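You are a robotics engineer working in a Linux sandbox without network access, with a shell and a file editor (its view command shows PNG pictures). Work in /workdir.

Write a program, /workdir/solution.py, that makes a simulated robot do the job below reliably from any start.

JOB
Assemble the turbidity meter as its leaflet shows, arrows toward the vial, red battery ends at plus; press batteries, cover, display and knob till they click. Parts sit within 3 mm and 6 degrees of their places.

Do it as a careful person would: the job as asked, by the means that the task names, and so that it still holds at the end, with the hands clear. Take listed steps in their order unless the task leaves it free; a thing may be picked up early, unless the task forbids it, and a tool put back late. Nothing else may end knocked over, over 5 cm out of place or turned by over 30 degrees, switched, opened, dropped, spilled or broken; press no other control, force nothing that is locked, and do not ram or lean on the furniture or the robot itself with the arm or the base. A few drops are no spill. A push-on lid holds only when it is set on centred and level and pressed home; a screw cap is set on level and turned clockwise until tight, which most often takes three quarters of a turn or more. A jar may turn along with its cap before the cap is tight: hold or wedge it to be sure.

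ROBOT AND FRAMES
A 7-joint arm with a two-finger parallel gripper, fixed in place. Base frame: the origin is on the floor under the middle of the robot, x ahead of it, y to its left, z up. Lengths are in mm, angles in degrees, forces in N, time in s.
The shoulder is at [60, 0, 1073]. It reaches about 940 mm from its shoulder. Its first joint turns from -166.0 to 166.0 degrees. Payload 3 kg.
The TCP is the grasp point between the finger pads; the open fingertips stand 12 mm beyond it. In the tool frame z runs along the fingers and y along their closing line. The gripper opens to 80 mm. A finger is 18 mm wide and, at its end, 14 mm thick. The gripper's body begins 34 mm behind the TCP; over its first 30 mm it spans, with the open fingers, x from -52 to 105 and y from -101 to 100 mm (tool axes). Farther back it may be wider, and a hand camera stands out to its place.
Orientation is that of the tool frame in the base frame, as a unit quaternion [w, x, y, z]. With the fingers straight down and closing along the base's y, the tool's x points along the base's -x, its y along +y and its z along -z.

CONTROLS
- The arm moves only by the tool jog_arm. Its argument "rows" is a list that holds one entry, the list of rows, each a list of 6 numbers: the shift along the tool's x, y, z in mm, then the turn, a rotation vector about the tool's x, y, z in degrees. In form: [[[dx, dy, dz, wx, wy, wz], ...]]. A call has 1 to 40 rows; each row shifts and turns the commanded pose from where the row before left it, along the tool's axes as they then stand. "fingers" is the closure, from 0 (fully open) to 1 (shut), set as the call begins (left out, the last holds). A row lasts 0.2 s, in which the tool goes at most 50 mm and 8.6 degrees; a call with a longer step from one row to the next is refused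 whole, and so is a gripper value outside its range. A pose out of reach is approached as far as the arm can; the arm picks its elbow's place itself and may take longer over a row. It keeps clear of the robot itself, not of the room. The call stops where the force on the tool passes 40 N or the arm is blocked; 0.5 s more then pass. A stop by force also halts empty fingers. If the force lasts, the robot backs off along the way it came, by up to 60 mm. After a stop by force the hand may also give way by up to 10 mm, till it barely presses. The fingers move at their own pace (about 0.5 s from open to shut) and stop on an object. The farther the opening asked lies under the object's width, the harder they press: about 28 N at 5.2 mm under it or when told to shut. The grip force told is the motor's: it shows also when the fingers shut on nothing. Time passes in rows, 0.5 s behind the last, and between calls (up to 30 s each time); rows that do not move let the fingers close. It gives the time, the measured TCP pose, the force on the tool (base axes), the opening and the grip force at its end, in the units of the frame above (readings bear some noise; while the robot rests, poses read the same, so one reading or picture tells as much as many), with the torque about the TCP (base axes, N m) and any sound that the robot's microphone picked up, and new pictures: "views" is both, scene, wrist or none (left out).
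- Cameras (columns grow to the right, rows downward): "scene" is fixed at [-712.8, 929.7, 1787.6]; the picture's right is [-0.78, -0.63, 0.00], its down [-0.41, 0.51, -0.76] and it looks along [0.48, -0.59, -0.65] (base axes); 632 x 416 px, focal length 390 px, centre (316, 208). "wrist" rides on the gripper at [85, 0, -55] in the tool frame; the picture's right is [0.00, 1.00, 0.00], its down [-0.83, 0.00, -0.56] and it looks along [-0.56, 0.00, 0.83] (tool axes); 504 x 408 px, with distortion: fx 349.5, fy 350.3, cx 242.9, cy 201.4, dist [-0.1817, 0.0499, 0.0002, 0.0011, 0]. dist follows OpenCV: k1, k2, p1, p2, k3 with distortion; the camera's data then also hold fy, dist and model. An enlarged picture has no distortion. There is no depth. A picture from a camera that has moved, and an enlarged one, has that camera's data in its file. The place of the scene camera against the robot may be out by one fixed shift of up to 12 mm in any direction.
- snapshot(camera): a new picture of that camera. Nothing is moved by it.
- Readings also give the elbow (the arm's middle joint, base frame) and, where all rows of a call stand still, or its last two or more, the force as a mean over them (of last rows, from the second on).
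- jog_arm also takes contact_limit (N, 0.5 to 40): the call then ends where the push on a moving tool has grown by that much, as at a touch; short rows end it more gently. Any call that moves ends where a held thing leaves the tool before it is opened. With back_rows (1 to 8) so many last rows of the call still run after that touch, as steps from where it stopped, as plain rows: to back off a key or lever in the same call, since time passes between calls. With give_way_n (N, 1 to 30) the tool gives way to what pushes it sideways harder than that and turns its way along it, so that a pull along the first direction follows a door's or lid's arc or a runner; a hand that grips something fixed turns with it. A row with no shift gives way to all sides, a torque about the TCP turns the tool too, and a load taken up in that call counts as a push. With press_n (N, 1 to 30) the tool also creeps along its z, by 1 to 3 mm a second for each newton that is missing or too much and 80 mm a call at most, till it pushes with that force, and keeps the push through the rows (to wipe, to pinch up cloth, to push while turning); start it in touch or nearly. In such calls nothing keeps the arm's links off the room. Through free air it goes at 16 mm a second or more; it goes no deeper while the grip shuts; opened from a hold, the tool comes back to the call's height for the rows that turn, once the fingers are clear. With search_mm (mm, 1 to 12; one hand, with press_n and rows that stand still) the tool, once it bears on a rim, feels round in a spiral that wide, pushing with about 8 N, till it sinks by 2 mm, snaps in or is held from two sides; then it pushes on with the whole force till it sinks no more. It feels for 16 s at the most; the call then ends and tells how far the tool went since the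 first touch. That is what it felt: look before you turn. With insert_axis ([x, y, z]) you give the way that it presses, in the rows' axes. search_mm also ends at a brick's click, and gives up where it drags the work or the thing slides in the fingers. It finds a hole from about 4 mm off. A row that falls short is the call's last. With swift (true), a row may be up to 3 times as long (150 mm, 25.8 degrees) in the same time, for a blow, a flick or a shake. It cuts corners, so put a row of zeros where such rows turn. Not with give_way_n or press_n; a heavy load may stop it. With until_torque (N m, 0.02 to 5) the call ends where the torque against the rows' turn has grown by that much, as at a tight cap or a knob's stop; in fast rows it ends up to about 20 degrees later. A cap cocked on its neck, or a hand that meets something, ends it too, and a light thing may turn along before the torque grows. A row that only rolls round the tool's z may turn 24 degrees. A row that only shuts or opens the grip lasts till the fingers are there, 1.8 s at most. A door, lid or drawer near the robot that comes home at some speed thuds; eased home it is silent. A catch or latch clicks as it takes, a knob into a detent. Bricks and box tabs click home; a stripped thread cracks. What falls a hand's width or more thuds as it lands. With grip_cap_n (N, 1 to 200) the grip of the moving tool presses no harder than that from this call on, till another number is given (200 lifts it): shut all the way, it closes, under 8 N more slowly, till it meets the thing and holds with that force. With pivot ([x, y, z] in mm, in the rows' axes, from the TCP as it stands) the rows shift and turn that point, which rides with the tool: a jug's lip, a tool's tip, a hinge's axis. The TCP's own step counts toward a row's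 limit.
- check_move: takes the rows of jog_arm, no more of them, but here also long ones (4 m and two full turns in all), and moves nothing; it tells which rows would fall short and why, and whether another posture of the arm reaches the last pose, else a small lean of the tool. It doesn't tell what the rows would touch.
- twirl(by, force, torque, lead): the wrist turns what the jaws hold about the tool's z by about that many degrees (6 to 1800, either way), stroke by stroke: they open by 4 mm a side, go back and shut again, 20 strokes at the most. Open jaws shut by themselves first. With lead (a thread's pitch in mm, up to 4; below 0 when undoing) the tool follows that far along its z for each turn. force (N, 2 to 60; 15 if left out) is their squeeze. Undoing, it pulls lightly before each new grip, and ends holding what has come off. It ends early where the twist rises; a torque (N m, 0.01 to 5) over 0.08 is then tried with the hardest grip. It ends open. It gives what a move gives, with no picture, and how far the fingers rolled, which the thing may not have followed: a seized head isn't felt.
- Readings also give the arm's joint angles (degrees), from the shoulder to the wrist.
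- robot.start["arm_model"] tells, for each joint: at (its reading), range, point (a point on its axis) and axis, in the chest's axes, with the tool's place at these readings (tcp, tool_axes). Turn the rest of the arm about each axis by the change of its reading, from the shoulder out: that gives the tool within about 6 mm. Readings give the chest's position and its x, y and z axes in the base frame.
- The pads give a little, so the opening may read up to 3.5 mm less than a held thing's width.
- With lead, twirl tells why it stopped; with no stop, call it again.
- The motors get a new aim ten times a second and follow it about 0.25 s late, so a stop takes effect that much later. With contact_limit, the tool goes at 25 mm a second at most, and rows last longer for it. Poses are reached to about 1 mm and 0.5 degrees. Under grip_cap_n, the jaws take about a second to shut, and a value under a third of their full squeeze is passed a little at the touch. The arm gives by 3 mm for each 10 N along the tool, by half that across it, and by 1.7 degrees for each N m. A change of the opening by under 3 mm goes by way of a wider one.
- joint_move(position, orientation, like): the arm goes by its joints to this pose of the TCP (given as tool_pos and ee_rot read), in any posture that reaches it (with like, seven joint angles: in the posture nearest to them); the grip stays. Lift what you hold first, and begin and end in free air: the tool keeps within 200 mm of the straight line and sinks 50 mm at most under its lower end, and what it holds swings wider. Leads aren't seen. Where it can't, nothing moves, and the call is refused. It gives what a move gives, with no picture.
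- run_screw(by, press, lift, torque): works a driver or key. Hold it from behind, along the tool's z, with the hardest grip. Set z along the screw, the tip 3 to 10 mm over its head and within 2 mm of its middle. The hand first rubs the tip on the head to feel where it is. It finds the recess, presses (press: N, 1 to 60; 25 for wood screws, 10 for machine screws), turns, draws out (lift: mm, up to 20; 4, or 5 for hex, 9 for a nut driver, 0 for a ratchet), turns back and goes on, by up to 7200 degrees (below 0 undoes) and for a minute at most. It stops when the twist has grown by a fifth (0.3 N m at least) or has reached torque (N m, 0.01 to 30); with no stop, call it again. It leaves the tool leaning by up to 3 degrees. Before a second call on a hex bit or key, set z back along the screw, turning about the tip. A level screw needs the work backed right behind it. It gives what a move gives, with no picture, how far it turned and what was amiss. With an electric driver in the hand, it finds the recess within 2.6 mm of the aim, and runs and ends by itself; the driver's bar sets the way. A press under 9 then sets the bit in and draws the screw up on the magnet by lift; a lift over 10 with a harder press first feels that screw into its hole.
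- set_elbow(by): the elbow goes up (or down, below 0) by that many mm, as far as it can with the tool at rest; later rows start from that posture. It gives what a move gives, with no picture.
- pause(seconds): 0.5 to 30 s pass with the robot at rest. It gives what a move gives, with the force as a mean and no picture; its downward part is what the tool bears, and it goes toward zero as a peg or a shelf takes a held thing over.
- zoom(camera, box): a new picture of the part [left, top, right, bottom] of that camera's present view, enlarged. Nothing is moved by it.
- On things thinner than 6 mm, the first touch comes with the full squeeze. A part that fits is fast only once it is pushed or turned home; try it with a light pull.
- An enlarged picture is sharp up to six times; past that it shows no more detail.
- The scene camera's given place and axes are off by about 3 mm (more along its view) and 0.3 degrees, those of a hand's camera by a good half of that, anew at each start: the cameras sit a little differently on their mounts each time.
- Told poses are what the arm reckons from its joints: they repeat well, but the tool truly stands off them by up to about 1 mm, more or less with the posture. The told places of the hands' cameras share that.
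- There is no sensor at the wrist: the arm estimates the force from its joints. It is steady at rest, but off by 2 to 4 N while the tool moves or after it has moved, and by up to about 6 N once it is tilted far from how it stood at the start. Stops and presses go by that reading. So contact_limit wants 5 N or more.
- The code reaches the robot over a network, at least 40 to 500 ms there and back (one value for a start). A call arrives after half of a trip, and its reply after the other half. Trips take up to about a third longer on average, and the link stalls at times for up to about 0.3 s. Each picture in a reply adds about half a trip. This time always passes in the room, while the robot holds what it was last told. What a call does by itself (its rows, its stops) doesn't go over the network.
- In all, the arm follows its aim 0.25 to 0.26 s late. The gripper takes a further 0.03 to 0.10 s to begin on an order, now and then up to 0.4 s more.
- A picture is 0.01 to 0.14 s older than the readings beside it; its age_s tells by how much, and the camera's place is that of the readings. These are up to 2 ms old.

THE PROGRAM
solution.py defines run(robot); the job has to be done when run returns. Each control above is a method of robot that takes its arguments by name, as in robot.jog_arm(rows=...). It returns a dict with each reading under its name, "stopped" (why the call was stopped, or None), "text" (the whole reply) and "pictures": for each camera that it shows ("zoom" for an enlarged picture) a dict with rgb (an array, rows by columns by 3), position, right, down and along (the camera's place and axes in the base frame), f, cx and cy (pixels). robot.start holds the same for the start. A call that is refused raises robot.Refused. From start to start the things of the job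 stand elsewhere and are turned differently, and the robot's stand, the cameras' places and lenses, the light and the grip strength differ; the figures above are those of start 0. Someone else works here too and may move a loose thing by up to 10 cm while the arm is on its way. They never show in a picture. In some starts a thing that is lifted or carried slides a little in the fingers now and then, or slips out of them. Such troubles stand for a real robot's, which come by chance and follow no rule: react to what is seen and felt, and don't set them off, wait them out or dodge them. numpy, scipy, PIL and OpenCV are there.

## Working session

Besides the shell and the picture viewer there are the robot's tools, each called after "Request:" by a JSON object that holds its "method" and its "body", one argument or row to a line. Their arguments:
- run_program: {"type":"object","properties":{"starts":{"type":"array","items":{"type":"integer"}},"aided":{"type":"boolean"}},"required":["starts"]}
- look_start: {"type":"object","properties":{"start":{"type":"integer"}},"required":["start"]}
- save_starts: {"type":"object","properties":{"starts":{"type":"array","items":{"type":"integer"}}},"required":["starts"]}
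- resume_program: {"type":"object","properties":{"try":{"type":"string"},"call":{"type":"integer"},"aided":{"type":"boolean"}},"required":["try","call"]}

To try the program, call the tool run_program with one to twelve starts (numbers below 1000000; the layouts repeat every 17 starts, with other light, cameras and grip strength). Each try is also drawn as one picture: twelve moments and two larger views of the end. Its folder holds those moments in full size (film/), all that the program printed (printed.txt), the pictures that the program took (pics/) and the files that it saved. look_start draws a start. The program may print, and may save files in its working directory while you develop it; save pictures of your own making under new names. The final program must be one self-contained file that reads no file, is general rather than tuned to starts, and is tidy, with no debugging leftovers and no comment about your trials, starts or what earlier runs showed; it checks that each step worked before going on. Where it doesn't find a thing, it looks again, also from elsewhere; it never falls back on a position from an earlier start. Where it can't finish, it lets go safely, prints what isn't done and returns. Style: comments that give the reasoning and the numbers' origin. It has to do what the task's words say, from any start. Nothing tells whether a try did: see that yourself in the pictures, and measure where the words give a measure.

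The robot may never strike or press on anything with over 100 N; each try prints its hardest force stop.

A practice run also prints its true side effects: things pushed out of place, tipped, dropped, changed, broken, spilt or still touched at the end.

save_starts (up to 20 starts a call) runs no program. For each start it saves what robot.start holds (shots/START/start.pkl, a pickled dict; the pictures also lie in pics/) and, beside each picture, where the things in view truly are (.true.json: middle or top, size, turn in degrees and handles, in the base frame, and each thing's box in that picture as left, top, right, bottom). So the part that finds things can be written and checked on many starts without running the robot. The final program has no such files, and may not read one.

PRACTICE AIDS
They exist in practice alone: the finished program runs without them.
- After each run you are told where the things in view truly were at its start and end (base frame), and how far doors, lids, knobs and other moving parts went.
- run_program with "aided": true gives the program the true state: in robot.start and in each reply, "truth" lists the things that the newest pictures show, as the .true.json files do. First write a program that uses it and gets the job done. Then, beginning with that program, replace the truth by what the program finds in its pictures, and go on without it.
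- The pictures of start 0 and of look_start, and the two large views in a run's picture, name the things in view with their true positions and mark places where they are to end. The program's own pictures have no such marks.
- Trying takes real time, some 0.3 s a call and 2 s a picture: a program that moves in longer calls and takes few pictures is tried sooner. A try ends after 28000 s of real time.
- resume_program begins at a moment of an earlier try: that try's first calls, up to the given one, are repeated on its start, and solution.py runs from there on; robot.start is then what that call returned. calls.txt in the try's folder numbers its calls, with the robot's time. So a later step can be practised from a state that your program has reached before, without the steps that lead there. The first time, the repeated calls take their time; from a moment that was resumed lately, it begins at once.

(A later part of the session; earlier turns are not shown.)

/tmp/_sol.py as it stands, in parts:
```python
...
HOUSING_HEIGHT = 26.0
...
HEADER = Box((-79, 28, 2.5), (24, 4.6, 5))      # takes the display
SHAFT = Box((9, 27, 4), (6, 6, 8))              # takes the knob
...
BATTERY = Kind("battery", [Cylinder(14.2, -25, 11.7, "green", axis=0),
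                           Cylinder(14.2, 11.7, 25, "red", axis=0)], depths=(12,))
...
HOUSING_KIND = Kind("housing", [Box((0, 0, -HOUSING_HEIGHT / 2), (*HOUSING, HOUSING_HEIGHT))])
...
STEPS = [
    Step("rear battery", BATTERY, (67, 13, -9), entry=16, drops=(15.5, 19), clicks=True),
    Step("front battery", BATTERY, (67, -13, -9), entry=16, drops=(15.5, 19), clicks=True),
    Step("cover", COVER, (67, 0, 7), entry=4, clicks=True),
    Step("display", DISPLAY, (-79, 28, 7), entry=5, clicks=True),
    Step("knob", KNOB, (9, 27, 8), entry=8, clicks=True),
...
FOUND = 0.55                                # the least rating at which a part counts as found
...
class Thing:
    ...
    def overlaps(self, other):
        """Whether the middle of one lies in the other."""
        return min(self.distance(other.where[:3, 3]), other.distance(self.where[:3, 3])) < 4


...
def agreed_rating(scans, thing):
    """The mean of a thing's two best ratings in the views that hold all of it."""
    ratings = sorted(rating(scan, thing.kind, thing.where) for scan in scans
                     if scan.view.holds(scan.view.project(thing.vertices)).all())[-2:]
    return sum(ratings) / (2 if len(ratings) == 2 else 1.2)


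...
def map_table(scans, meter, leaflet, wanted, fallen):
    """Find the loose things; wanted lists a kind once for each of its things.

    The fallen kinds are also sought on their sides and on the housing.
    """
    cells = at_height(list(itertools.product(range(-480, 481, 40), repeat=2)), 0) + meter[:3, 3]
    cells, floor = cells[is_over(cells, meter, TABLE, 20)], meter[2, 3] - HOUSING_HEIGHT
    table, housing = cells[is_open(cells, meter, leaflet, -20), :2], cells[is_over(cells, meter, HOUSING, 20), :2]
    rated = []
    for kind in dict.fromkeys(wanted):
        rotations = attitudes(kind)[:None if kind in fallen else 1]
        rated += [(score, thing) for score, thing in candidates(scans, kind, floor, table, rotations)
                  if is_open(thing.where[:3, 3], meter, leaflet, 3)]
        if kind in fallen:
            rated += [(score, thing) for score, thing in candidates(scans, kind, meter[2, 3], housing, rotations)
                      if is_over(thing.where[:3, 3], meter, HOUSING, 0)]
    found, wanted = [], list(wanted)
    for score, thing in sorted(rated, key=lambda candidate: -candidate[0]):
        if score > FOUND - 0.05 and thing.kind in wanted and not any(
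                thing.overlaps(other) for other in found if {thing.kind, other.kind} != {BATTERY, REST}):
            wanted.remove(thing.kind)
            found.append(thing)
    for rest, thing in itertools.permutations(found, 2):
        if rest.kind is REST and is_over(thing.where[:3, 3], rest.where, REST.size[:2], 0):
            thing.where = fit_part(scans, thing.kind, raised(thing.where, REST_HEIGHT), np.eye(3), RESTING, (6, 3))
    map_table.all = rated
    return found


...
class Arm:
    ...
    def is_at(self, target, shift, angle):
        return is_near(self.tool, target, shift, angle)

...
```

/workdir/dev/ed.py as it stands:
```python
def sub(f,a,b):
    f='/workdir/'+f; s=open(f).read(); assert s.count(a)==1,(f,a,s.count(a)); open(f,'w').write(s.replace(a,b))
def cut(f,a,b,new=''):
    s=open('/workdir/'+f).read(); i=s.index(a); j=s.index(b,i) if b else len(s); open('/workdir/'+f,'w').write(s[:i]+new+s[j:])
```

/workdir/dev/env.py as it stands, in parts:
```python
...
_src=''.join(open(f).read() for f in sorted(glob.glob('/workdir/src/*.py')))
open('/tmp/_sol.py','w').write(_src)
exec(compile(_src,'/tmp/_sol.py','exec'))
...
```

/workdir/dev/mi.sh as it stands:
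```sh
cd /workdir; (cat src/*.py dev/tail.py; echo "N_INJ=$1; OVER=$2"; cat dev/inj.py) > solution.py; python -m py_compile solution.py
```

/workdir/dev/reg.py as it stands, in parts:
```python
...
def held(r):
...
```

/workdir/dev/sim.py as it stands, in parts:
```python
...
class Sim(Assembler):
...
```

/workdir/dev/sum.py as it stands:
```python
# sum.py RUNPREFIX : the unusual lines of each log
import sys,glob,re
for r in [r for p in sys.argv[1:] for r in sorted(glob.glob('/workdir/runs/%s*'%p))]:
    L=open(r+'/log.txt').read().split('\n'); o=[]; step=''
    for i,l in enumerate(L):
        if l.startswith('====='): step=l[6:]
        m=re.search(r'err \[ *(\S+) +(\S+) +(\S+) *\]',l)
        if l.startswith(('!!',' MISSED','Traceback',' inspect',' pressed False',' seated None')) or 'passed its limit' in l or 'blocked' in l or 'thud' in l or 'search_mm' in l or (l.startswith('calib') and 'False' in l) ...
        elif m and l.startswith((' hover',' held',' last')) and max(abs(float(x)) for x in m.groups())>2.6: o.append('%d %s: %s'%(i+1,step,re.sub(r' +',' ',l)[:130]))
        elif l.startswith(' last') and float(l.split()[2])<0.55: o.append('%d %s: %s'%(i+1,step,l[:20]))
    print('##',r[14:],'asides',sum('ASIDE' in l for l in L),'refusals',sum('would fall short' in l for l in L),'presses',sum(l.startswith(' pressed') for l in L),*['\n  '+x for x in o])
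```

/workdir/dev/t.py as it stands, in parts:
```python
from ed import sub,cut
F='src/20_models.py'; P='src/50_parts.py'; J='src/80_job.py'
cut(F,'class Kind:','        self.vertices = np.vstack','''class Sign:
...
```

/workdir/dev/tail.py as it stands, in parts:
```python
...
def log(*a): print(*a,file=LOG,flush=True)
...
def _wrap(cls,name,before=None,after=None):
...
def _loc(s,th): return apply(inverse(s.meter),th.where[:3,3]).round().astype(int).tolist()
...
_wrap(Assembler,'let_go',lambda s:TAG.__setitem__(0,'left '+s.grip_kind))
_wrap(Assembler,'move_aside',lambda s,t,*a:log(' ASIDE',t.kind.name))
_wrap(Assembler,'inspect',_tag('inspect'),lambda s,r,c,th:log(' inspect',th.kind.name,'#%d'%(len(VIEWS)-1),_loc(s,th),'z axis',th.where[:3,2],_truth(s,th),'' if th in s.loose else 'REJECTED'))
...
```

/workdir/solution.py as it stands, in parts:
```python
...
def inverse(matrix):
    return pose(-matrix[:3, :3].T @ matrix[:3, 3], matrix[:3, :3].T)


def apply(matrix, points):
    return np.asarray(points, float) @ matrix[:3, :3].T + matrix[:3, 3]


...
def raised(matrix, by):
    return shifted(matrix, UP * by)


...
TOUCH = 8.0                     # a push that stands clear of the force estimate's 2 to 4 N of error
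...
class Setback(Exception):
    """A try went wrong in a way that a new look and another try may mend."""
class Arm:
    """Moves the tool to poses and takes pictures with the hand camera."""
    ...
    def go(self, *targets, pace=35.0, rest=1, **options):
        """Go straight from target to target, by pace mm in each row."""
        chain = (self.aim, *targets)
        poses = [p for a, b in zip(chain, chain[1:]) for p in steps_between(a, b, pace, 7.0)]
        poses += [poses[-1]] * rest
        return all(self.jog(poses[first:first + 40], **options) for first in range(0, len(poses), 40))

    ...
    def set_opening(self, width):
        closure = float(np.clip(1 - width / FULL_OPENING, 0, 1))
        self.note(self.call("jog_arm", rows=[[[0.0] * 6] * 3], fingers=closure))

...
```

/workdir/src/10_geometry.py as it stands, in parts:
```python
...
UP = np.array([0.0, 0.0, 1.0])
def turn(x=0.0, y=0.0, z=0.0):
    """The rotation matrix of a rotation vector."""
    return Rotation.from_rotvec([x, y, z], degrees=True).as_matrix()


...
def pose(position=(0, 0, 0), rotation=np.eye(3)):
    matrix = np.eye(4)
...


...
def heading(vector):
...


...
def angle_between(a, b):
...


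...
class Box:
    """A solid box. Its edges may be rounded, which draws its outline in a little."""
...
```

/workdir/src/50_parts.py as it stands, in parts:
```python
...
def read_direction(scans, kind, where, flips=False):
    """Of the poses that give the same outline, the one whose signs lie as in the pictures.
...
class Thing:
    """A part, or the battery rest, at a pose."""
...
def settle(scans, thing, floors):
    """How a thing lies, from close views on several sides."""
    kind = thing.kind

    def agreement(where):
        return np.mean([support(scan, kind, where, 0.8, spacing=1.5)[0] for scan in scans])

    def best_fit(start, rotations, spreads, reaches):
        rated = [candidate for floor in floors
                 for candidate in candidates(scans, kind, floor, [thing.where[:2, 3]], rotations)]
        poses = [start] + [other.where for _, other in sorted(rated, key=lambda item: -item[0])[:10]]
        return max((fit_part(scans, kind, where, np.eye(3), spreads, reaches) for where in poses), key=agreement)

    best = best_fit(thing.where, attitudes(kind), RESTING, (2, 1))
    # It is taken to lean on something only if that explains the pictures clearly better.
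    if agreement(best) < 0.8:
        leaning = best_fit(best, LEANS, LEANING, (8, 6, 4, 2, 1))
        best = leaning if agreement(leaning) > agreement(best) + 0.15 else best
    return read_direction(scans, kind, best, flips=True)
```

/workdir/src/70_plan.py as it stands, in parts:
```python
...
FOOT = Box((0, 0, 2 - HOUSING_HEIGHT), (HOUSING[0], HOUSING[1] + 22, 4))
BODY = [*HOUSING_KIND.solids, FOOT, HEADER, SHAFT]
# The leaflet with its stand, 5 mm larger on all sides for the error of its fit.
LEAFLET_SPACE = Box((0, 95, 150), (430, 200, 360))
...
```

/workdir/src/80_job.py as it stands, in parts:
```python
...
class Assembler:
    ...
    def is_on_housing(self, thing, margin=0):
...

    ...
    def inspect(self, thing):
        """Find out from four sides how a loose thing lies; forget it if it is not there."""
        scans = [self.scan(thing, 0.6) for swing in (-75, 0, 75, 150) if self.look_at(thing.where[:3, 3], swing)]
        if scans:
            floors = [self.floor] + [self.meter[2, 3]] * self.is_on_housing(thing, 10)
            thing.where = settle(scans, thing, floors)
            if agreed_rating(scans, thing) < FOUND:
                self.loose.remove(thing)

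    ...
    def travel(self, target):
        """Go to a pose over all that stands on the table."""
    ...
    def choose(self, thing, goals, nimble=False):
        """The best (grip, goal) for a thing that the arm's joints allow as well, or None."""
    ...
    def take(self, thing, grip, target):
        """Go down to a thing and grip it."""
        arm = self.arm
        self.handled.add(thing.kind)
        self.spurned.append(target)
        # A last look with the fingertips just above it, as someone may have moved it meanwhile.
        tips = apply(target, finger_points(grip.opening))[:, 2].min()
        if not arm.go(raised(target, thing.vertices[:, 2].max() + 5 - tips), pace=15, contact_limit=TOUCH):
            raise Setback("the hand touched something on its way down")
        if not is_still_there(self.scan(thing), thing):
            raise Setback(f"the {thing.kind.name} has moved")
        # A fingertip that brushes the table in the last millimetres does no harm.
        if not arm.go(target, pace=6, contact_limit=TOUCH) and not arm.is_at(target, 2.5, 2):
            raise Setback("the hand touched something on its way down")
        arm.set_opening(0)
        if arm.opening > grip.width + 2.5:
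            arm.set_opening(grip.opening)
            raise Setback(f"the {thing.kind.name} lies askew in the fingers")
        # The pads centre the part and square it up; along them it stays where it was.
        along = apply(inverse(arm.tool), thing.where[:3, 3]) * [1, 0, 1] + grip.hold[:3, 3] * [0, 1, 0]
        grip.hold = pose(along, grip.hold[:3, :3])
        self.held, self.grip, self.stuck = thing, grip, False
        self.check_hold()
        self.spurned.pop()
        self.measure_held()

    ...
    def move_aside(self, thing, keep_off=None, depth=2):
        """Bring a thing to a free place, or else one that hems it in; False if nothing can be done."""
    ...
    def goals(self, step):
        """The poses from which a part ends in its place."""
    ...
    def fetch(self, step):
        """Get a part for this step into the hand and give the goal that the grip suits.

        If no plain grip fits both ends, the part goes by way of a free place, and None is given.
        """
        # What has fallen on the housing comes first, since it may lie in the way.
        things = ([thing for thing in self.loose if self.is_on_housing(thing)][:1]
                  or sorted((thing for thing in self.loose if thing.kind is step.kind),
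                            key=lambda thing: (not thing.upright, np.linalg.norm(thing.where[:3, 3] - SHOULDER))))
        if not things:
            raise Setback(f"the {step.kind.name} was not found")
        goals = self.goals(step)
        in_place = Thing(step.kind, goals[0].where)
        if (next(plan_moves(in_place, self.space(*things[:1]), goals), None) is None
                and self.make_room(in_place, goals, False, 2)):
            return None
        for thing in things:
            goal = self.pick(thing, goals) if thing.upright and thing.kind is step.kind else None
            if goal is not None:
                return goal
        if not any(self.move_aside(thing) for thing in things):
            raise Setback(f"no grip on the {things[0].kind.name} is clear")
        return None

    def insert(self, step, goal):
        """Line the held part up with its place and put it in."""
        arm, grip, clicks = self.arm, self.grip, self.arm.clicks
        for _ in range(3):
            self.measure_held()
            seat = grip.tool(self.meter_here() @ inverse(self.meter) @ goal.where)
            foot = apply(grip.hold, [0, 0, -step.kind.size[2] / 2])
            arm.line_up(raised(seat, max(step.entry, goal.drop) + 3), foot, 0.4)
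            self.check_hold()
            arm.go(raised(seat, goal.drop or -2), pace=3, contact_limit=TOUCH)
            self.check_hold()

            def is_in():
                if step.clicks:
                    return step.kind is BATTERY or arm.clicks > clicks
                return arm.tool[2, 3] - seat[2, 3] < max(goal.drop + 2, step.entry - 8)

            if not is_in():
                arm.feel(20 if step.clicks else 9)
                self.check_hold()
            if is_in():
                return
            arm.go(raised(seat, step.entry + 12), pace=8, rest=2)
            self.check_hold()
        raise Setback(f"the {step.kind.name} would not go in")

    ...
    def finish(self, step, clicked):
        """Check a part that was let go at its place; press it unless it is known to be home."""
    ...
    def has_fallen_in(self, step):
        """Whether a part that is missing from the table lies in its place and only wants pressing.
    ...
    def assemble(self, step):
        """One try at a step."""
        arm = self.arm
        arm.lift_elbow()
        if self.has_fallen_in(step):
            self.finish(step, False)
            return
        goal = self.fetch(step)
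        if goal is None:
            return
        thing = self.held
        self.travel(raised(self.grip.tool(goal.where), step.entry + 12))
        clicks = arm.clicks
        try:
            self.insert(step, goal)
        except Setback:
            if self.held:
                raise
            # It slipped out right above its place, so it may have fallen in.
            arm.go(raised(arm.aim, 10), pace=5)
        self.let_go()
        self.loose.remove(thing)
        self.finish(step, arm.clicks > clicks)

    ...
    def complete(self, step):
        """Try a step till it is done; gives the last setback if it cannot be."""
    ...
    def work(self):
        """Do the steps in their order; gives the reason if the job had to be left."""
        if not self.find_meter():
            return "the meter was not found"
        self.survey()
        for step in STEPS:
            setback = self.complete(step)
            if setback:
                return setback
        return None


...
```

View /workdir/dev/v.png

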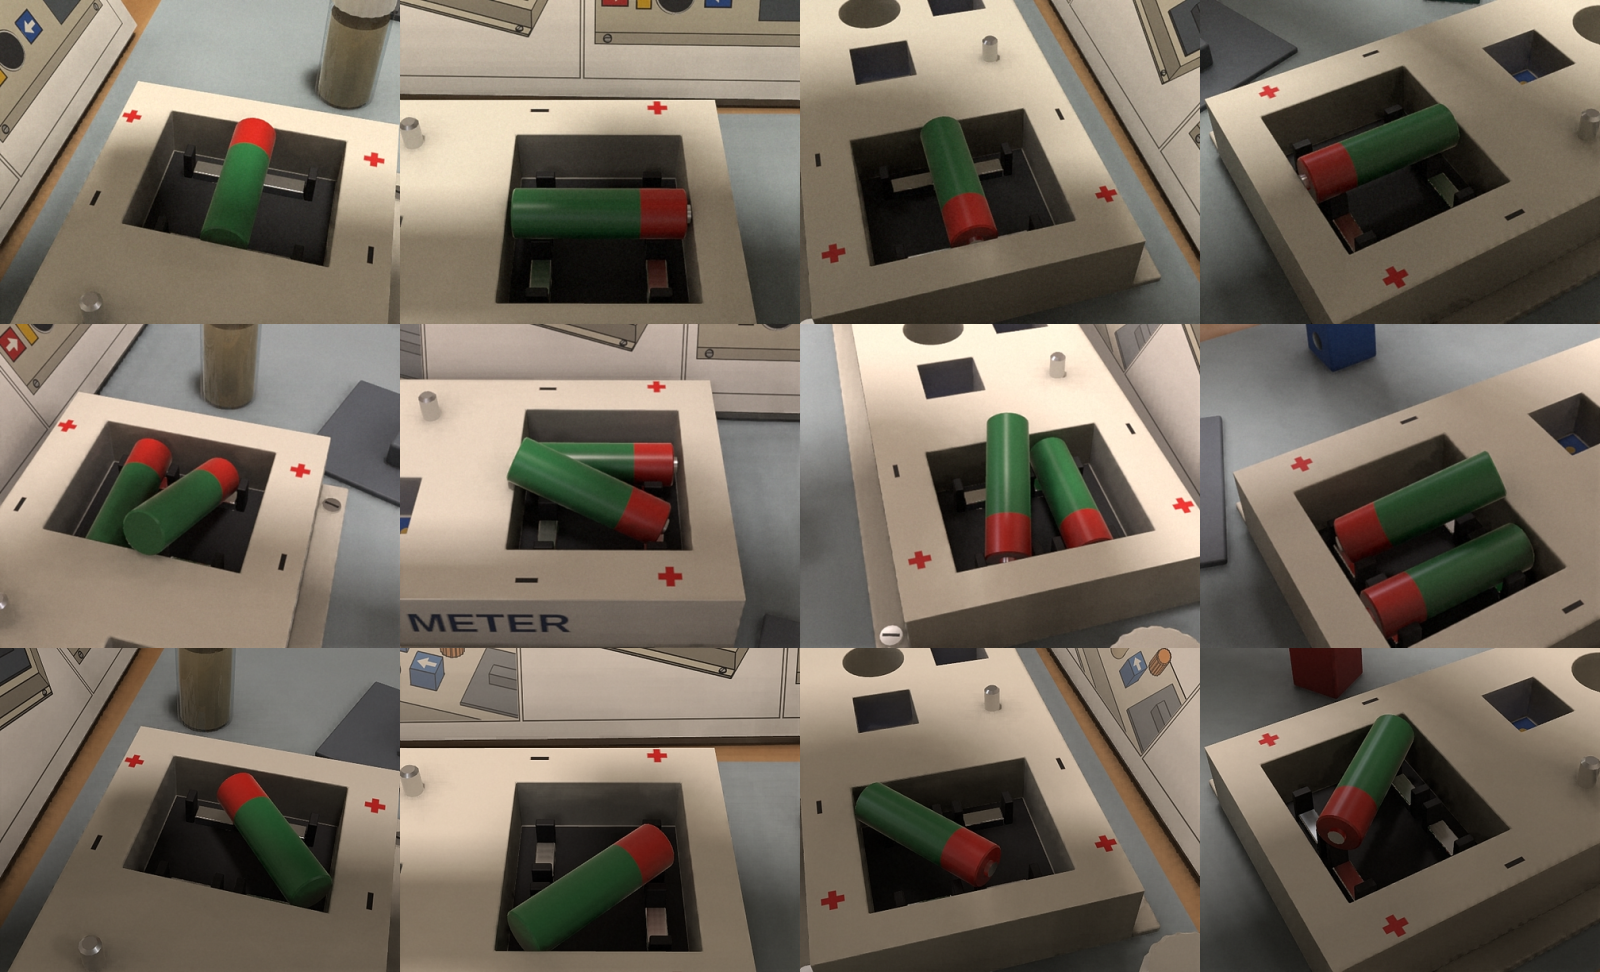

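```bash
cd /workdir/dev; cat > /tmp/e.py <<'E'
import sys; sys.path.insert(0,'/workdir/dev')
from ed import *
J='src/80_job.py'; P='src/70_plan.py'; Q='src/50_parts.py'
sub(P,'''BODY = [*HOUSING_KIND.solids, FOOT, HEADER, SHAFT]
''','''# The housing is pieced together round the bay, so that the fingers can reach a battery that has
# fallen in askew: the four walls, the bay's floor and its two rows of clips.
BODY = [Box(((x0 + x1) / 2, (y0 + y1) / 2, (top - HOUSING_HEIGHT) / 2), (x1 - x0, y1 - y0, top + HOUSING_HEIGHT))
        for x0, x1, y0, y1, top in ((-106, 41, -48, 48, 0), (93, 106, -48, 48, 0), (41, 93, -48, -31, 0),
                                    (41, 93, 31, 48, 0), (41, 93, -31, 31, -16), (48, 55, -25, 25, -8),
                                    (79, 86, -25, 25, -8))] + [FOOT, HEADER, SHAFT]
''')
sub(Q,'''    return read_direction(scans, kind, best, flips=True)
''','''    if kind is BATTERY:         # its roll cannot be seen and does not matter
        best[:3, :3] = turn(z=heading(best[:3, 0])) @ turn(y=angle_between(best[:3, 0], UP) - 90)
    return read_direction(scans, kind, best, flips=kind is not BATTERY)
''')
sub(J,'''        if self.has_fallen_in(step):
            self.finish(step, False)
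            return
''','''        # The batteries are one step of the leaflet, so a fallen one may stay in either seat.
        for place in STEPS:
            if ((place is step or place.kind is step.kind is BATTERY) and place not in self.fitted
                    and self.has_fallen_in(place)):
                self.finish(place, False)
                return
''')
sub(J,'''            setback = self.complete(step)
''','''            setback = None if step in self.fitted else self.complete(step)
''')
E
python /tmp/e.py; export OMP_NUM_THREADS=1; cat > bay.py <<'E'
from sim import *
for lay in (7,11):
  for x,y,z,yaw,tilt,rear in ((67,0,-2,0,0,0),(67,0,-2,0,0,1),(67,4,-2,0,0,0),(67,-5,-2,0,0,0),(63,-8,-1,-15,20,1),(66,-10,-1,41,0,0),(66,-10,-1,41,5,0),(67,-8,-1,20,0,0),(67,-22,-2,0,0,0),(67,-10,-2,80,0,0)):
    s=Sim(lay); b=[t for t in s.loose if t.kind is BATTERY]
    b[0].where=s.meter@pose((x,y,z),turn(z=yaw)@turn(y=tilt))
    if rear: s.loose.remove(b[1]); s.fitted[STEPS[0]]=Thing(BATTERY,s.meter@STEPS[0].place)
    t=time.time()
    try: r=s.fetch(STEPS[rear]) is not None
    except Setback as e: r=e
    print(lay,(x,y,z,yaw,tilt,rear),r,s.log,'%.0fs'%(time.time()-t),flush=True)
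E
timeout 500 python bay.py; cd ..; grep -H 'left the tool' runs/01[0-9]*/log.txt | sed 's/stopped.*//' | cut -c1-110
```

```text
7 (67, 0, -2, 0, 0, 0) True [] 0s
7 (67, 0, -2, 0, 0, 1) no grip on the battery is clear [] 1s
7 (67, 4, -2, 0, 0, 0) True [] 0s
7 (67, -5, -2, 0, 0, 0) True [] 0s
7 (63, -8, -1, -15, 20, 1) no grip on the battery is clear [] 3s
7 (66, -10, -1, 41, 0, 0) False ['batt[ 66 -10] lean 36>36 roll 0 off -9 d0'] 1s
7 (66, -10, -1, 41, 5, 0) no grip on the battery is clear [] 2s
7 (67, -8, -1, 20, 0, 0) no grip on the battery is clear [] 1s
7 (67, -22, -2, 0, 0, 0) no grip on the battery is clear [] 1s
7 (67, -10, -2, 80, 0, 0) no grip on the battery is clear [] 1s
11 (67, 0, -2, 0, 0, 0) no grip on the battery is clear [] 1s
11 (67, 0, -2, 0, 0, 1) no grip on the battery is clear [] 1s
11 (67, 4, -2, 0, 0, 0) no grip on the battery is clear [] 1s
11 (67, -5, -2, 0, 0, 0) no grip on the battery is clear [] 1s
11 (63, -8, -1, -15, 20, 1) no grip on the battery is clear [] 3s
11 (66, -10, -1, 41, 0, 0) False ['batt[ 66 -10] lean 36>36 roll 0 off -9 d0'] 1s
11 (66, -10, -1, 41, 5, 0) no grip on the battery is clear [] 2s
11 (67, -8, -1, 20, 0, 0) no grip on the battery is clear [] 1s
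11 (67, -22, -2, 0, 0, 0) no grip on the battery is clear [] 1s
11 (67, -10, -2, 80, 0, 0) no grip on the battery is clear [] 1s
runs/013_start1/log.txt:   223 r30  385.2 [217.3, 519.0, 835.5] [2.5, -0.7, 0.2] 0.0 
runs/015_start1/log.txt:   118 r5  207.1 [373.4, 318.2, 804.0] [0.1, -1.0, -0.3] 0.0 [59, 19, -20, 141, -106, 
runs/018_start7/log.txt:   120 r21  265.9 [619.3, 252.9, 816.4] [-1.0, 1.0, -1.5] 0.0 [51, 37, -27, 111, 27, 3
runs/019_start102/log.txt:   130 r20  239.1 [510.6, 536.1, 817.4] [0.5, -1.5, -0.6] 0.0 [70, 48, -24, 88, 24, 
runs/019_start104/log.txt:   46 r24  103.1 [427.8, 369.7, 817.5] [-0.2, -0.4, -0.4] 0.0 [72, 24, -24, 131, 22,
runs/019_start106/log.txt:   273 r13  504.0 [419.6, 480.3, 842.4] [-0.1, 0.2, -1.9] 0.0 [61, 28, -8, 116, 7, 3
runs/019_start110/log.txt:   246 r24  431.2 [640.9, 436.0, 846.9] [0.4, 0.2, 1.8] 0.0 [45, 47, -10, 81, 9, 51,
```

```bash
cd /workdir/dev; cat > /tmp/e.py <<'E'
import sys; sys.path.insert(0,'/workdir/dev')
from ed import *
J='src/80_job.py'
sub(J,'''        if not any(self.move_aside(thing) for thing in things):
''','''        if things[0].kind is BATTERY and self.is_on_housing(things[0]) and things[0].where[2, 3] < self.meter[2, 3] + 4:
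            self.rake(things[0])
        elif not any(self.move_aside(thing) for thing in things):
''')
sub(J,'''    def insert(self, step, goal):
''','''    def rake(self, thing):
        """Roll a battery that lies in the bay, too deep for a grip, onto the nearest free seat.

        The fingers close round that seat with their tips just above the housing.
        """
        arm = self.arm
        step = min((step for step in STEPS if step.kind is BATTERY and step not in self.fitted),
                   key=lambda step: np.hypot(*(self.meter @ step.place - thing.where)[:2, 3]))
        self.loose.remove(thing)
        plan = self.choose(Thing(BATTERY, raised(self.meter @ step.place, step.drops[0])), self.goals(step))
        if plan is None:
            raise Setback("the hand cannot reach the battery in the bay")
        tool = raised(plan[0].tool(plan[1].where), plan[1].drop)
        arm.set_opening(64)
        self.travel(raised(tool, 30))
        arm.go(tool, pace=4, contact_limit=TOUCH)
        for opening in (40, 28, 19, 10, 30):        # in stages, so that the battery is not knocked away
            arm.set_opening(opening)
        arm.go(raised(tool, 50), pace=12, rest=2)

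    def insert(self, step, goal):
''')
sub('dev/tail.py',"_wrap(Assembler,'move_aside'","_wrap(Assembler,'rake',lambda s,t:log('!! RAKE',_loc(s,t),heading(apply(inverse(s.meter),t.where[:3,0]+s.meter[:3,3]))))\n_wrap(Assembler,'move_aside'")
E
python /tmp/e.py; cd ..; cat > dev/injb.py <<'E'


# ---- dev only: batteries dropped over the bay, and no further steps
import random
_jog=Arm.jog; INJ=dict(rng=None,left=2)
def _injected(self,poses,**o):
    s=A[0]
    if INJ['rng'] is None: INJ['rng']=random.Random(int(np.asarray(self.robot.start['pictures']['wrist']['rgb']).sum()))
    n=len(s.fitted)
    if s.held and not o and len(poses)>8 and INJ['left']+n==2:
        loc=[apply(inverse(s.meter),p[:3,3]) for p in poses]
        ks=[k for k in range(3,len(poses)-1) if abs(loc[k][0]-67)<10 and -36<loc[k][1]<8]
        if ks:
            INJ['left']-=1; k=INJ['rng'].choice(ks); log('!! INJECT',s.held.kind.name,loc[k].round())
            if _jog(self,poses[:k+1]): _jog(self,poses[k+1:k+3],fingers=1-(self.opening+5)/80); self.set_opening(0)
            return False
    return _jog(self,poses,**o)
Arm.jog=_injected
TRIES=6
_cp=Assembler.complete
Assembler.complete=lambda s,st: _cp(s,st) if st.kind is BATTERY else 'stop'
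E
(cat src/*.py dev/tail.py dev/injb.py) > solution.py; python -m py_compile solution.py
```

```text
(no output)
```

Request:
{"method": "run_program", "body": {
  "starts": [126,130,131,132,133],
  "aided": true
}}

```text
start 126: the program ran to its end; ended at 769 s after 330 calls; force stops 0; side effects: none; picture: runs/023_start126/film.png
truly, at the start (base frame, mm): lamp block middle [342.0, 582.0, 758.0], turned 175.0 degrees; sensor block middle [247.0, 571.0, 758.0], turned 155.0 degrees; sensor block middle [253.0, 693.0, 758.0], turned -161.0 degrees; lens block middle [327.0, 486.0, 758.0], turned -124.0 degrees; sealed sample vial middle [587.0, 390.0, 769.0], turned -163.0 degrees; light hood middle [786.0, 415.0, 762.0], turned -89.0 degrees; green battery middle [629.0, 233.0, 747.0], turned 3.0 degrees; green battery middle [540.0, 271.0, 747.0], turned -157.0 degrees; battery cover middle [497.0, 370.0, 747.0], turned 64.0 degrees; display module middle [404.0, 463.0, 747.0], turned 8.0 degrees; zero knob middle [762.0, 468.0, 748.0], turned -155.0 degrees; battery rest middle [617.0, 312.0, 743.0], turned -55.0 degrees
truly, at the end (base frame, mm): lamp block middle [342.0, 582.0, 758.0], turned 175.0 degrees; sensor block middle [247.0, 571.0, 758.0], turned 155.0 degrees; sensor block middle [253.0, 693.0, 758.0], turned -161.0 degrees; lens block middle [327.0, 486.0, 758.0], turned -124.0 degrees; sealed sample vial middle [587.0, 390.0, 769.0], turned -163.0 degrees; light hood middle [786.0, 415.0, 762.0], turned -89.0 degrees; green battery middle [629.0, 233.0, 747.0], turned 3.0 degrees; green battery middle [548.0, 456.0, 762.0], turned -99.0 degrees; battery cover middle [497.0, 370.0, 747.0], turned 64.0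 degrees; display module middle [404.0, 463.0, 747.0], turned 8.0 degrees; leaflet middle [595.0, 665.0, 873.0], turned -46.0 degrees; battery rest middle [617.0, 312.0, 743.0], turned -55.0 degrees
rear battery: the battery is not in the fingers; looking again.
Not done: rear battery, front battery, cover, display, knob, lens, lamp, side sensor, through sensor, vial, hood, because the battery is not in the fingers.

start 130: the program ran to its end; ended at 480 s after 200 calls; force stops 0; side effects: none; picture: runs/023_start130/film.png
truly, at the start (base frame, mm): lamp block middle [372.0, 656.0, 758.0], turned -126.0 degrees; sensor block middle [439.0, 405.0, 758.0], turned -41.0 degrees; sensor block middle [373.0, 580.0, 758.0], turned 140.0 degrees; sealed sample vial middle [608.0, 409.0, 769.0], turned 91.0 degrees; light hood middle [365.0, 436.0, 762.0], turned -44.0 degrees; green battery middle [557.0, 237.0, 747.0], turned 168.0 degrees; green battery middle [697.0, 274.0, 747.0], turned 33.0 degrees; battery cover middle [540.0, 364.0, 747.0], turned 117.0 degrees; display module middle [325.0, 624.0, 747.0], turned 9.0 degrees; battery rest middle [614.0, 283.0, 743.0], turned -56.0 degrees; leaflet middle [611.0, 626.0, 873.0], turned -47.0 degrees
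truly, at the end (base frame, mm): lamp block middle [372.0, 656.0, 758.0], turned -126.0 degrees; sensor block middle [439.0, 405.0, 758.0], turned -41.0 degrees; sensor block middle [373.0, 580.0, 758.0], turned 140.0 degrees; sealed sample vial middle [608.0, 409.0, 769.0], turned 91.0 degrees; light hood middle [365.0, 436.0, 762.0], turned -44.0 degrees; green battery middle [539.0, 460.0, 757.0], turned -44.0 degrees; green battery middle [557.0, 478.0, 757.0], turned -45.0 degrees; battery cover middle [540.0, 364.0, 747.0], turned 117.0 degrees; display module middle [325.0, 624.0, 747.0], turned 9.0 degrees; leaflet middle [611.0, 626.0, 873.0], turned -47.0 degrees; battery rest middle [614.0, 283.0, 743.0], turned -56.0 degrees
rear battery: the battery is not in the fingers; looking again.
rear battery: the battery is not in the fingers; looking again.
Not done: cover, display, knob, lens, lamp, side sensor, through sensor, vial, hood, because stop.

start 131: the program ran to its end; ended at 574 s after 264 calls; force stops 0; side effects: none; picture: runs/023_start131/film.png
truly, at the start (base frame, mm): lamp block middle [426.0, 385.0, 758.0], turned 167.0 degrees; sensor block middle [331.0, 472.0, 758.0], turned -128.0 degrees; sensor block middle [310.0, 416.0, 758.0], turned -62.0 degrees; lens block middle [265.0, 471.0, 758.0], turned 87.0 degrees; sealed sample vial middle [595.0, 400.0, 769.0], turned -22.0 degrees; light hood middle [490.0, 239.0, 762.0], turned -113.0 degrees; green battery middle [592.0, 249.0, 753.0], turned 72.0 degrees; green battery middle [643.0, 210.0, 747.0], turned -111.0 degrees; battery cover middle [530.0, 330.0, 747.0], turned -64.0 degrees; display module middle [315.0, 742.0, 747.0], turned 134.0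 degrees; battery rest middle [579.0, 247.0, 743.0], turned -45.0 degrees
truly, at the end (base frame, mm): lamp block middle [426.0, 385.0, 758.0], turned 167.0 degrees; sensor block middle [331.0, 472.0, 758.0], turned -128.0 degrees; sensor block middle [310.0, 416.0, 758.0], turned -62.0 degrees; lens block middle [265.0, 471.0, 758.0], turned 87.0 degrees; sealed sample vial middle [595.0, 400.0, 769.0], turned -22.0 degrees; light hood middle [490.0, 239.0, 762.0], turned -113.0 degrees; green battery middle [513.0, 433.0, 760.0], turned -91.0 degrees; battery cover middle [530.0, 330.0, 747.0], turned -64.0 degrees; display module middle [315.0, 742.0, 747.0], turned 134.0 degrees; leaflet middle [612.0, 579.0, 873.0], turned -44.0 degrees; battery rest middle [579.0, 247.0, 743.0], turned -45.0 degrees
rear battery: the battery is not in the fingers; looking again.
Not done: rear battery, front battery, cover, display, knob, lens, lamp, side sensor, through sensor, vial, hood, because the battery is not in the fingers.

start 132: the program ran to its end; ended at 583 s after 290 calls; force stops 0; side effects: none; picture: runs/023_start132/film.png
truly, at the start (base frame, mm): lamp block middle [836.0, 209.0, 758.0], turned -16.0 degrees; sensor block middle [737.0, 124.0, 758.0], turned -61.0 degrees; sensor block middle [654.0, 234.0, 758.0], turned 61.0 degrees; lens block middle [654.0, 50.0, 758.0], turned -167.0 degrees; sealed sample vial middle [798.0, -202.0, 769.0], turned 147.0 degrees; light hood middle [789.0, -295.0, 762.0], turned -34.0 degrees; green battery middle [689.0, -349.0, 747.0], turned -174.0 degrees; green battery middle [719.0, -220.0, 747.0], turned -107.0 degrees; battery cover middle [651.0, -67.0, 747.0], turned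 -169.0 degrees; display module middle [762.0, 182.0, 747.0], turned -55.0 degrees; zero knob middle [663.0, 174.0, 748.0], turned 17.0 degrees
truly, at the end (base frame, mm): lamp block middle [836.0, 209.0, 758.0], turned -16.0 degrees; sensor block middle [737.0, 124.0, 758.0], turned -61.0 degrees; sensor block middle [654.0, 234.0, 758.0], turned 61.0 degrees; lens block middle [654.0, 50.0, 758.0], turned -167.0 degrees; sealed sample vial middle [798.0, -202.0, 769.0], turned 147.0 degrees; light hood middle [789.0, -295.0, 762.0], turned -34.0 degrees; green battery middle [745.0, -107.0, 765.0], turned -90.0 degrees; green battery middle [757.0, -106.0, 757.0], turned -90.0 degrees; battery cover middle [651.0, -67.0, 747.0], turned -169.0 degrees; display module middle [762.0, 182.0, 747.0], turned -55.0 degrees; zero knob middle [663.0, 174.0, 748.0], turned 17.0 degrees; leaflet middle [940.0, -59.0, 873.0], turned -91.0 degrees; battery rest middle [684.0, -285.0, 743.0], turned -90.0 degrees
rear battery: the battery is not in the fingers; looking again.
rear battery: the battery is not in the fingers; looking again.
Not done: rear battery, cover, display, knob, lens, lamp, side sensor, through sensor, vial, hood, because the battery is not in the fingers.

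start 133: the program ran to its end; ended at 413 s after 178 calls; force stops 0; side effects: none; picture: runs/023_start133/film.png
truly, at the start (base frame, mm): lamp block middle [382.0, 446.0, 758.0], turned -100.0 degrees; sensor block middle [258.0, 601.0, 758.0], turned 19.0 degrees; sensor block middle [295.0, 743.0, 758.0], turned 127.0 degrees; lens block middle [330.0, 807.0, 758.0], turned 157.0 degrees; sealed sample vial middle [610.0, 461.0, 769.0], turned -55.0 degrees; light hood middle [560.0, 409.0, 762.0], turned 79.0 degrees; green battery middle [646.0, 394.0, 747.0], turned -157.0 degrees; green battery middle [672.0, 318.0, 747.0], turned 9.0 degrees; battery cover middle [469.0, 353.0, 747.0], turned 52.0 degrees; display module middle [216.0, 650.0, 747.0], turned -152.0 degrees; zero knob middle [337.0, 687.0, 748.0], turned 48.0 degrees; battery rest middle [579.0, 318.0, 743.0], turned -45.0 degrees; leaflet middle [577.0, 687.0, 873.0], turned -44.0 degrees
truly, at the end (base frame, mm): lamp block middle [382.0, 446.0, 758.0], turned -100.0 degrees; sensor block middle [258.0, 601.0, 758.0], turned 19.0 degrees; sensor block middle [295.0, 743.0, 758.0], turned 127.0 degrees; lens block middle [330.0, 807.0, 758.0], turned 157.0 degrees; sealed sample vial middle [610.0, 461.0, 769.0], turned -55.0 degrees; light hood middle [560.0, 409.0, 762.0], turned 79.0 degrees; green battery middle [504.0, 495.0, 757.0], turned -45.0 degrees; green battery middle [521.0, 513.0, 757.0], turned -46.0 degrees; battery cover middle [469.0, 353.0, 747.0], turned 52.0 degrees; display module middle [216.0, 650.0, 747.0], turned -152.0 degrees; zero knob middle [337.0, 687.0, 748.0], turned 48.0 degrees; leaflet middle [577.0, 687.0, 873.0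], turned -44.0 degrees; battery rest middle [579.0, 318.0, 743.0], turned -45.0 degrees
rear battery: the battery is not in the fingers; looking again.
front battery: the battery is not in the fingers; looking again.
Not done: cover, display, knob, lens, lamp, side sensor, through sensor, vial, hood, because stop.
```

```bash
cd /workdir; python dev/sum.py 023 | cut -c1-150 | grep -v -e 'not in the fingers' -e '\[[23][0-9][0-9], '
```

```text
## 023_start126 asides 0 refusals 0 presses 0 
  35 rear battery: !! INJECT battery [ 67. -28. 52.] 
  62 rear battery:  MISSED [('green battery', [77.0, -15.0, -2.0], 82)] 
  72 rear battery:  inspect battery #46 [77, -14, -3] z axis [0.02 0.46 0.89] err [ 0.67 0.49 -0.56] yaw 0 tilt 82  
  77 rear battery: !! RAKE [77, -14, -3] -46.89628969153065 
  99 rear battery:  inspect battery #58 [77, -11, -4] z axis [0.06 0.42 0.9 ] err [ 0.86 -0.02 -1.22] yaw -0 tilt 66  
  104 rear battery: !! RAKE [77, -11, -4] -53.20843183474187 
  125 rear battery:  inspect battery #70 [77, -10, -4] z axis [0.07 0.42 0.91] err [ 0.39 0.33 -0.33] yaw -0 tilt 64  
  130 rear battery: !! RAKE [77, -10, -4] -54.28211945368049 
  151 rear battery:  inspect battery #82 [77, -9, -4] z axis [0.07 0.41 0.91] err [ 0.56 0.87 -0.34] yaw 0 tilt 64  
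  156 rear battery: !! RAKE [77, -9, -4] -54.74662122169388 
  178 rear battery:  inspect battery #94 [76, -9, -4] z axis [0.06 0.4 0.91] err [ 0.41 -0.14 -0.78] yaw -0 tilt 66  
  183 rear battery: !! RAKE [76, -9, -4] -54.15588060210125
## 023_start130 asides 0 refusals 0 presses 2 
  31 rear battery: !! INJECT battery [ 67. -12. 52.] 
  58 rear battery:  MISSED [('green battery', [67.0, -13.0, -1.0], 51)] 
  68 rear battery:  inspect battery #41 [66, -12, -2] z axis [-0.1 0.08 0.99] err [ 0.05 0.55 -0.61] yaw 0 tilt 51  
  91 rear battery: !! INJECT battery [67. -4. 50.] 
  113 rear battery:  MISSED [('green battery', [67.0, 13.0, -2.0], 150)]
## 023_start131 asides 0 refusals 0 presses 0 
  30 rear battery: !! INJECT battery [67. -2. 51.] 
  57 rear battery:  MISSED [('green battery', [67.0, 1.0, -5.0], 40)] 
  67 rear battery:  inspect battery #41 [67, 1, -6] z axis [0. 0.12 0.99] err [ 0.54 -0.44 -0.81] yaw -1 tilt 40  
  68 rear battery: !! RAKE [67, 1, -6] -46.67704206406973 
  90 rear battery:  inspect battery #49 [67, 1, -6] z axis [0. 0.12 0.99] err [ 0.31 -0.31 -0.85] yaw -1 tilt 40  
  91 rear battery: !! RAKE [67, 1, -6] -46.584718012649276 
  112 rear battery:  inspect battery #57 [67, 0, -6] z axis [0. 0.12 0.99] err [ 0.27 -0.36 -0.81] yaw -1 tilt 40  
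  113 rear battery: !! RAKE [67, 0, -6] -46.65832682195846 
  134 rear battery:  inspect battery #65 [67, 0, -6] z axis [0. 0.12 0.99] err [ 0.34 -0.42 -1.02] yaw -1 tilt 40  
  135 rear battery: !! RAKE [67, 0, -6] -46.61137186756502 
  156 rear battery:  inspect battery #73 [67, 1, -6] z axis [0. 0.12 0.99] err [ 0.53 -0.38 -1.04] yaw -1 tilt 40  
  157 rear battery: !! RAKE [67, 1, -6] -46.64600956123798
## 023_start132 asides 0 refusals 0 presses 1 
  32 rear battery: !! INJECT battery [67. -5. 51.] 
  59 rear battery:  MISSED [('green battery', [66.0, -12.0, -3.0], 54)] 
  69 rear battery:  inspect battery #42 [66, -12, -2] z axis [-0.01 -0.2 0.98] err [-0.67 0.23 0.6 ] yaw -0 tilt 54  
  91 rear battery: !! INJECT battery [ 67. -23. 50.] 
  113 rear battery:  MISSED [('green battery', [67.0, -24.0, 0.0], 10)] 
  124 rear battery:  inspect battery #69 [66, -12, -8] z axis [-0. -0.04 1. ] err [0.68 0.45 0.28] yaw 0 tilt 45  
  126 rear battery: !! RAKE [66, -12, -8] -0.4335024090465932 
  148 rear battery:  inspect battery #77 [66, -12, -8] z axis [ 0. -0.06 1. ] err [-0.52 0.54 0.85] yaw 0 tilt 45  
  149 rear battery: !! RAKE [66, -12, -8] 0.36998199055700565 
  170 rear battery:  inspect battery #85 [66, -12, -9] z axis [-0. -0. 1.] err [-0.22 0.65 -0.02] yaw -1 tilt 46  
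  172 rear battery: !! RAKE [66, -12, -9] -0.34707556358854724
## 023_start133 asides 0 refusals 0 presses 2 
  31 rear battery: !! INJECT battery [68. -5. 51.] 
  58 rear battery:  MISSED [('green battery', [67.0, 12.0, -3.0], 71)] 
  82 front battery: !! INJECT battery [ 67. -29. 50.] 
  98 front battery:  inspect battery #47 [46, 32, 7] z axis [0. 0. 1.] err [-0.91 -1.29 -0.23] yaw 0 tilt 153 
```

```bash
cd /workdir/dev; cat > /tmp/e.py <<'E'
import sys; sys.path.insert(0,'/workdir/dev')
from ed import *
J='src/80_job.py'; P='src/70_plan.py'
cut(J,'    def rake(','    def insert(')
cut(J,'        if things[0].kind is BATTERY and self.is_on_housing','            raise Setback(f"no grip on','''        if not any(self.move_aside(thing) for thing in things):
''')
cut('dev/tail.py',"_wrap(Assembler,'rake'","_wrap(Assembler,'move_aside'")
cut(P,'# The housing is pieced together','# The leaflet with its stand','''# The housing is pieced together round the bay, so that the fingers can go down to a battery that
# has fallen in askew. They may touch its clips.
BODY = [Box(((x0 + x1) / 2, (y0 + y1) / 2, -HOUSING_HEIGHT / 2), (x1 - x0, y1 - y0, HOUSING_HEIGHT))
        for x0, x1, y0, y1 in ((-106, 41, -48, 48), (93, 106, -48, 48), (41, 93, -48, -31), (41, 93, 31, 48))]
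BODY += [FOOT, HEADER, SHAFT]
''')
sub(J,'''        # A fingertip that brushes the table in the last millimetres does no harm.
        if not arm.go(target, pace=6, contact_limit=TOUCH) and not arm.is_at(target, 2.5, 2):
''','''        # A fingertip that meets the table or a battery clip in the last millimetres does no harm.
        short = 6 if self.is_on_housing(thing) else 2.5
        if not arm.go(target, pace=6, contact_limit=TOUCH) and not arm.is_at(target, short, 2):
''')
sub(J,'''            if agreed_rating(scans, thing) < FOUND:
''','''            if agreed_rating(scans, thing) < FOUND or any(
                    other.kind is thing.kind and other.overlaps(thing) for other in self.fitted.values()):
''')
sub('dev/bay.py','(67,-10,-2,80,0,0))','(67,-10,-2,80,0,0),(77,-14,-3,-47,27,0),(67,1,-6,-46,7,0))')
E
python /tmp/e.py; export OMP_NUM_THREADS=1; timeout 500 python bay.py
```

```text
7 (67, 0, -2, 0, 0, 0) True [] 0s
7 (67, 0, -2, 0, 0, 1) no grip on the battery is clear [] 1s
7 (67, 4, -2, 0, 0, 0) True [] 0s
7 (67, -5, -2, 0, 0, 0) True [] 0s
7 (63, -8, -1, -15, 20, 1) no grip on the battery is clear [] 3s
7 (66, -10, -1, 41, 0, 0) False ['batt[ 66 -10] lean 36>36 roll 0 off -9 d0'] 1s
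7 (66, -10, -1, 41, 5, 0) False ['batt[ 66 -10] lean 16>20 roll -11 off -6 d6'] 1s
7 (67, -8, -1, 20, 0, 0) no grip on the battery is clear [] 1s
7 (67, -22, -2, 0, 0, 0) no grip on the battery is clear [] 1s
7 (67, -10, -2, 80, 0, 0) no grip on the battery is clear [] 1s
7 (77, -14, -3, -47, 27, 0) no grip on the battery is clear [] 1s
7 (67, 1, -6, -46, 7, 0) False ['batt[67  1] lean 0>7 roll -0 off 0 d0'] 1s
11 (67, 0, -2, 0, 0, 0) no grip on the battery is clear [] 1s
11 (67, 0, -2, 0, 0, 1) no grip on the battery is clear [] 1s
11 (67, 4, -2, 0, 0, 0) no grip on the battery is clear [] 1s
11 (67, -5, -2, 0, 0, 0) no grip on the battery is clear [] 1s
11 (63, -8, -1, -15, 20, 1) no grip on the battery is clear [] 3s
11 (66, -10, -1, 41, 0, 0) False ['batt[ 66 -10] lean 36>36 roll 0 off -9 d0'] 1s
11 (66, -10, -1, 41, 5, 0) False ['batt[ 66 -10] lean 16>20 roll -11 off -6 d6'] 1s
11 (67, -8, -1, 20, 0, 0) no grip on the battery is clear [] 1s
11 (67, -22, -2, 0, 0, 0) no grip on the battery is clear [] 1s
11 (67, -10, -2, 80, 0, 0) no grip on the battery is clear [] 1s
11 (77, -14, -3, -47, 27, 0) no grip on the battery is clear [] 1s
11 (67, 1, -6, -46, 7, 0) False ['batt[67  1] lean 0>7 roll -0 off 0 d0'] 1s
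```

```bash
cd /workdir/dev; python - <<'E'
import sys; sys.path.insert(0,'/workdir/dev')
from ed import *
sub('src/50_parts.py','    map_table.all = rated\n','')
sub('dev/env.py',"open('/tmp/_sol.py','w')","_src=_src.replace('    return found\\n\\n\\ndef settle','    map_table.all = rated\\n    return found\\n\\n\\ndef settle')\nopen('/tmp/_sol.py','w')")
E
cd ..; cat src/*.py > solution.py; python -m py_compile solution.py; python -m pyflakes solution.py 2>&1 | head; awk 'length>110{print FILENAME": "FNR": "length}' src/*.py | wc -l; awk 'length>118{print FILENAME": "FNR": "length}' src/*.py; wc -l solution.py; cp solution.py dev/final_a.py
```

```text
python3.13: No module named pyflakes
14
1976 solution.py
```

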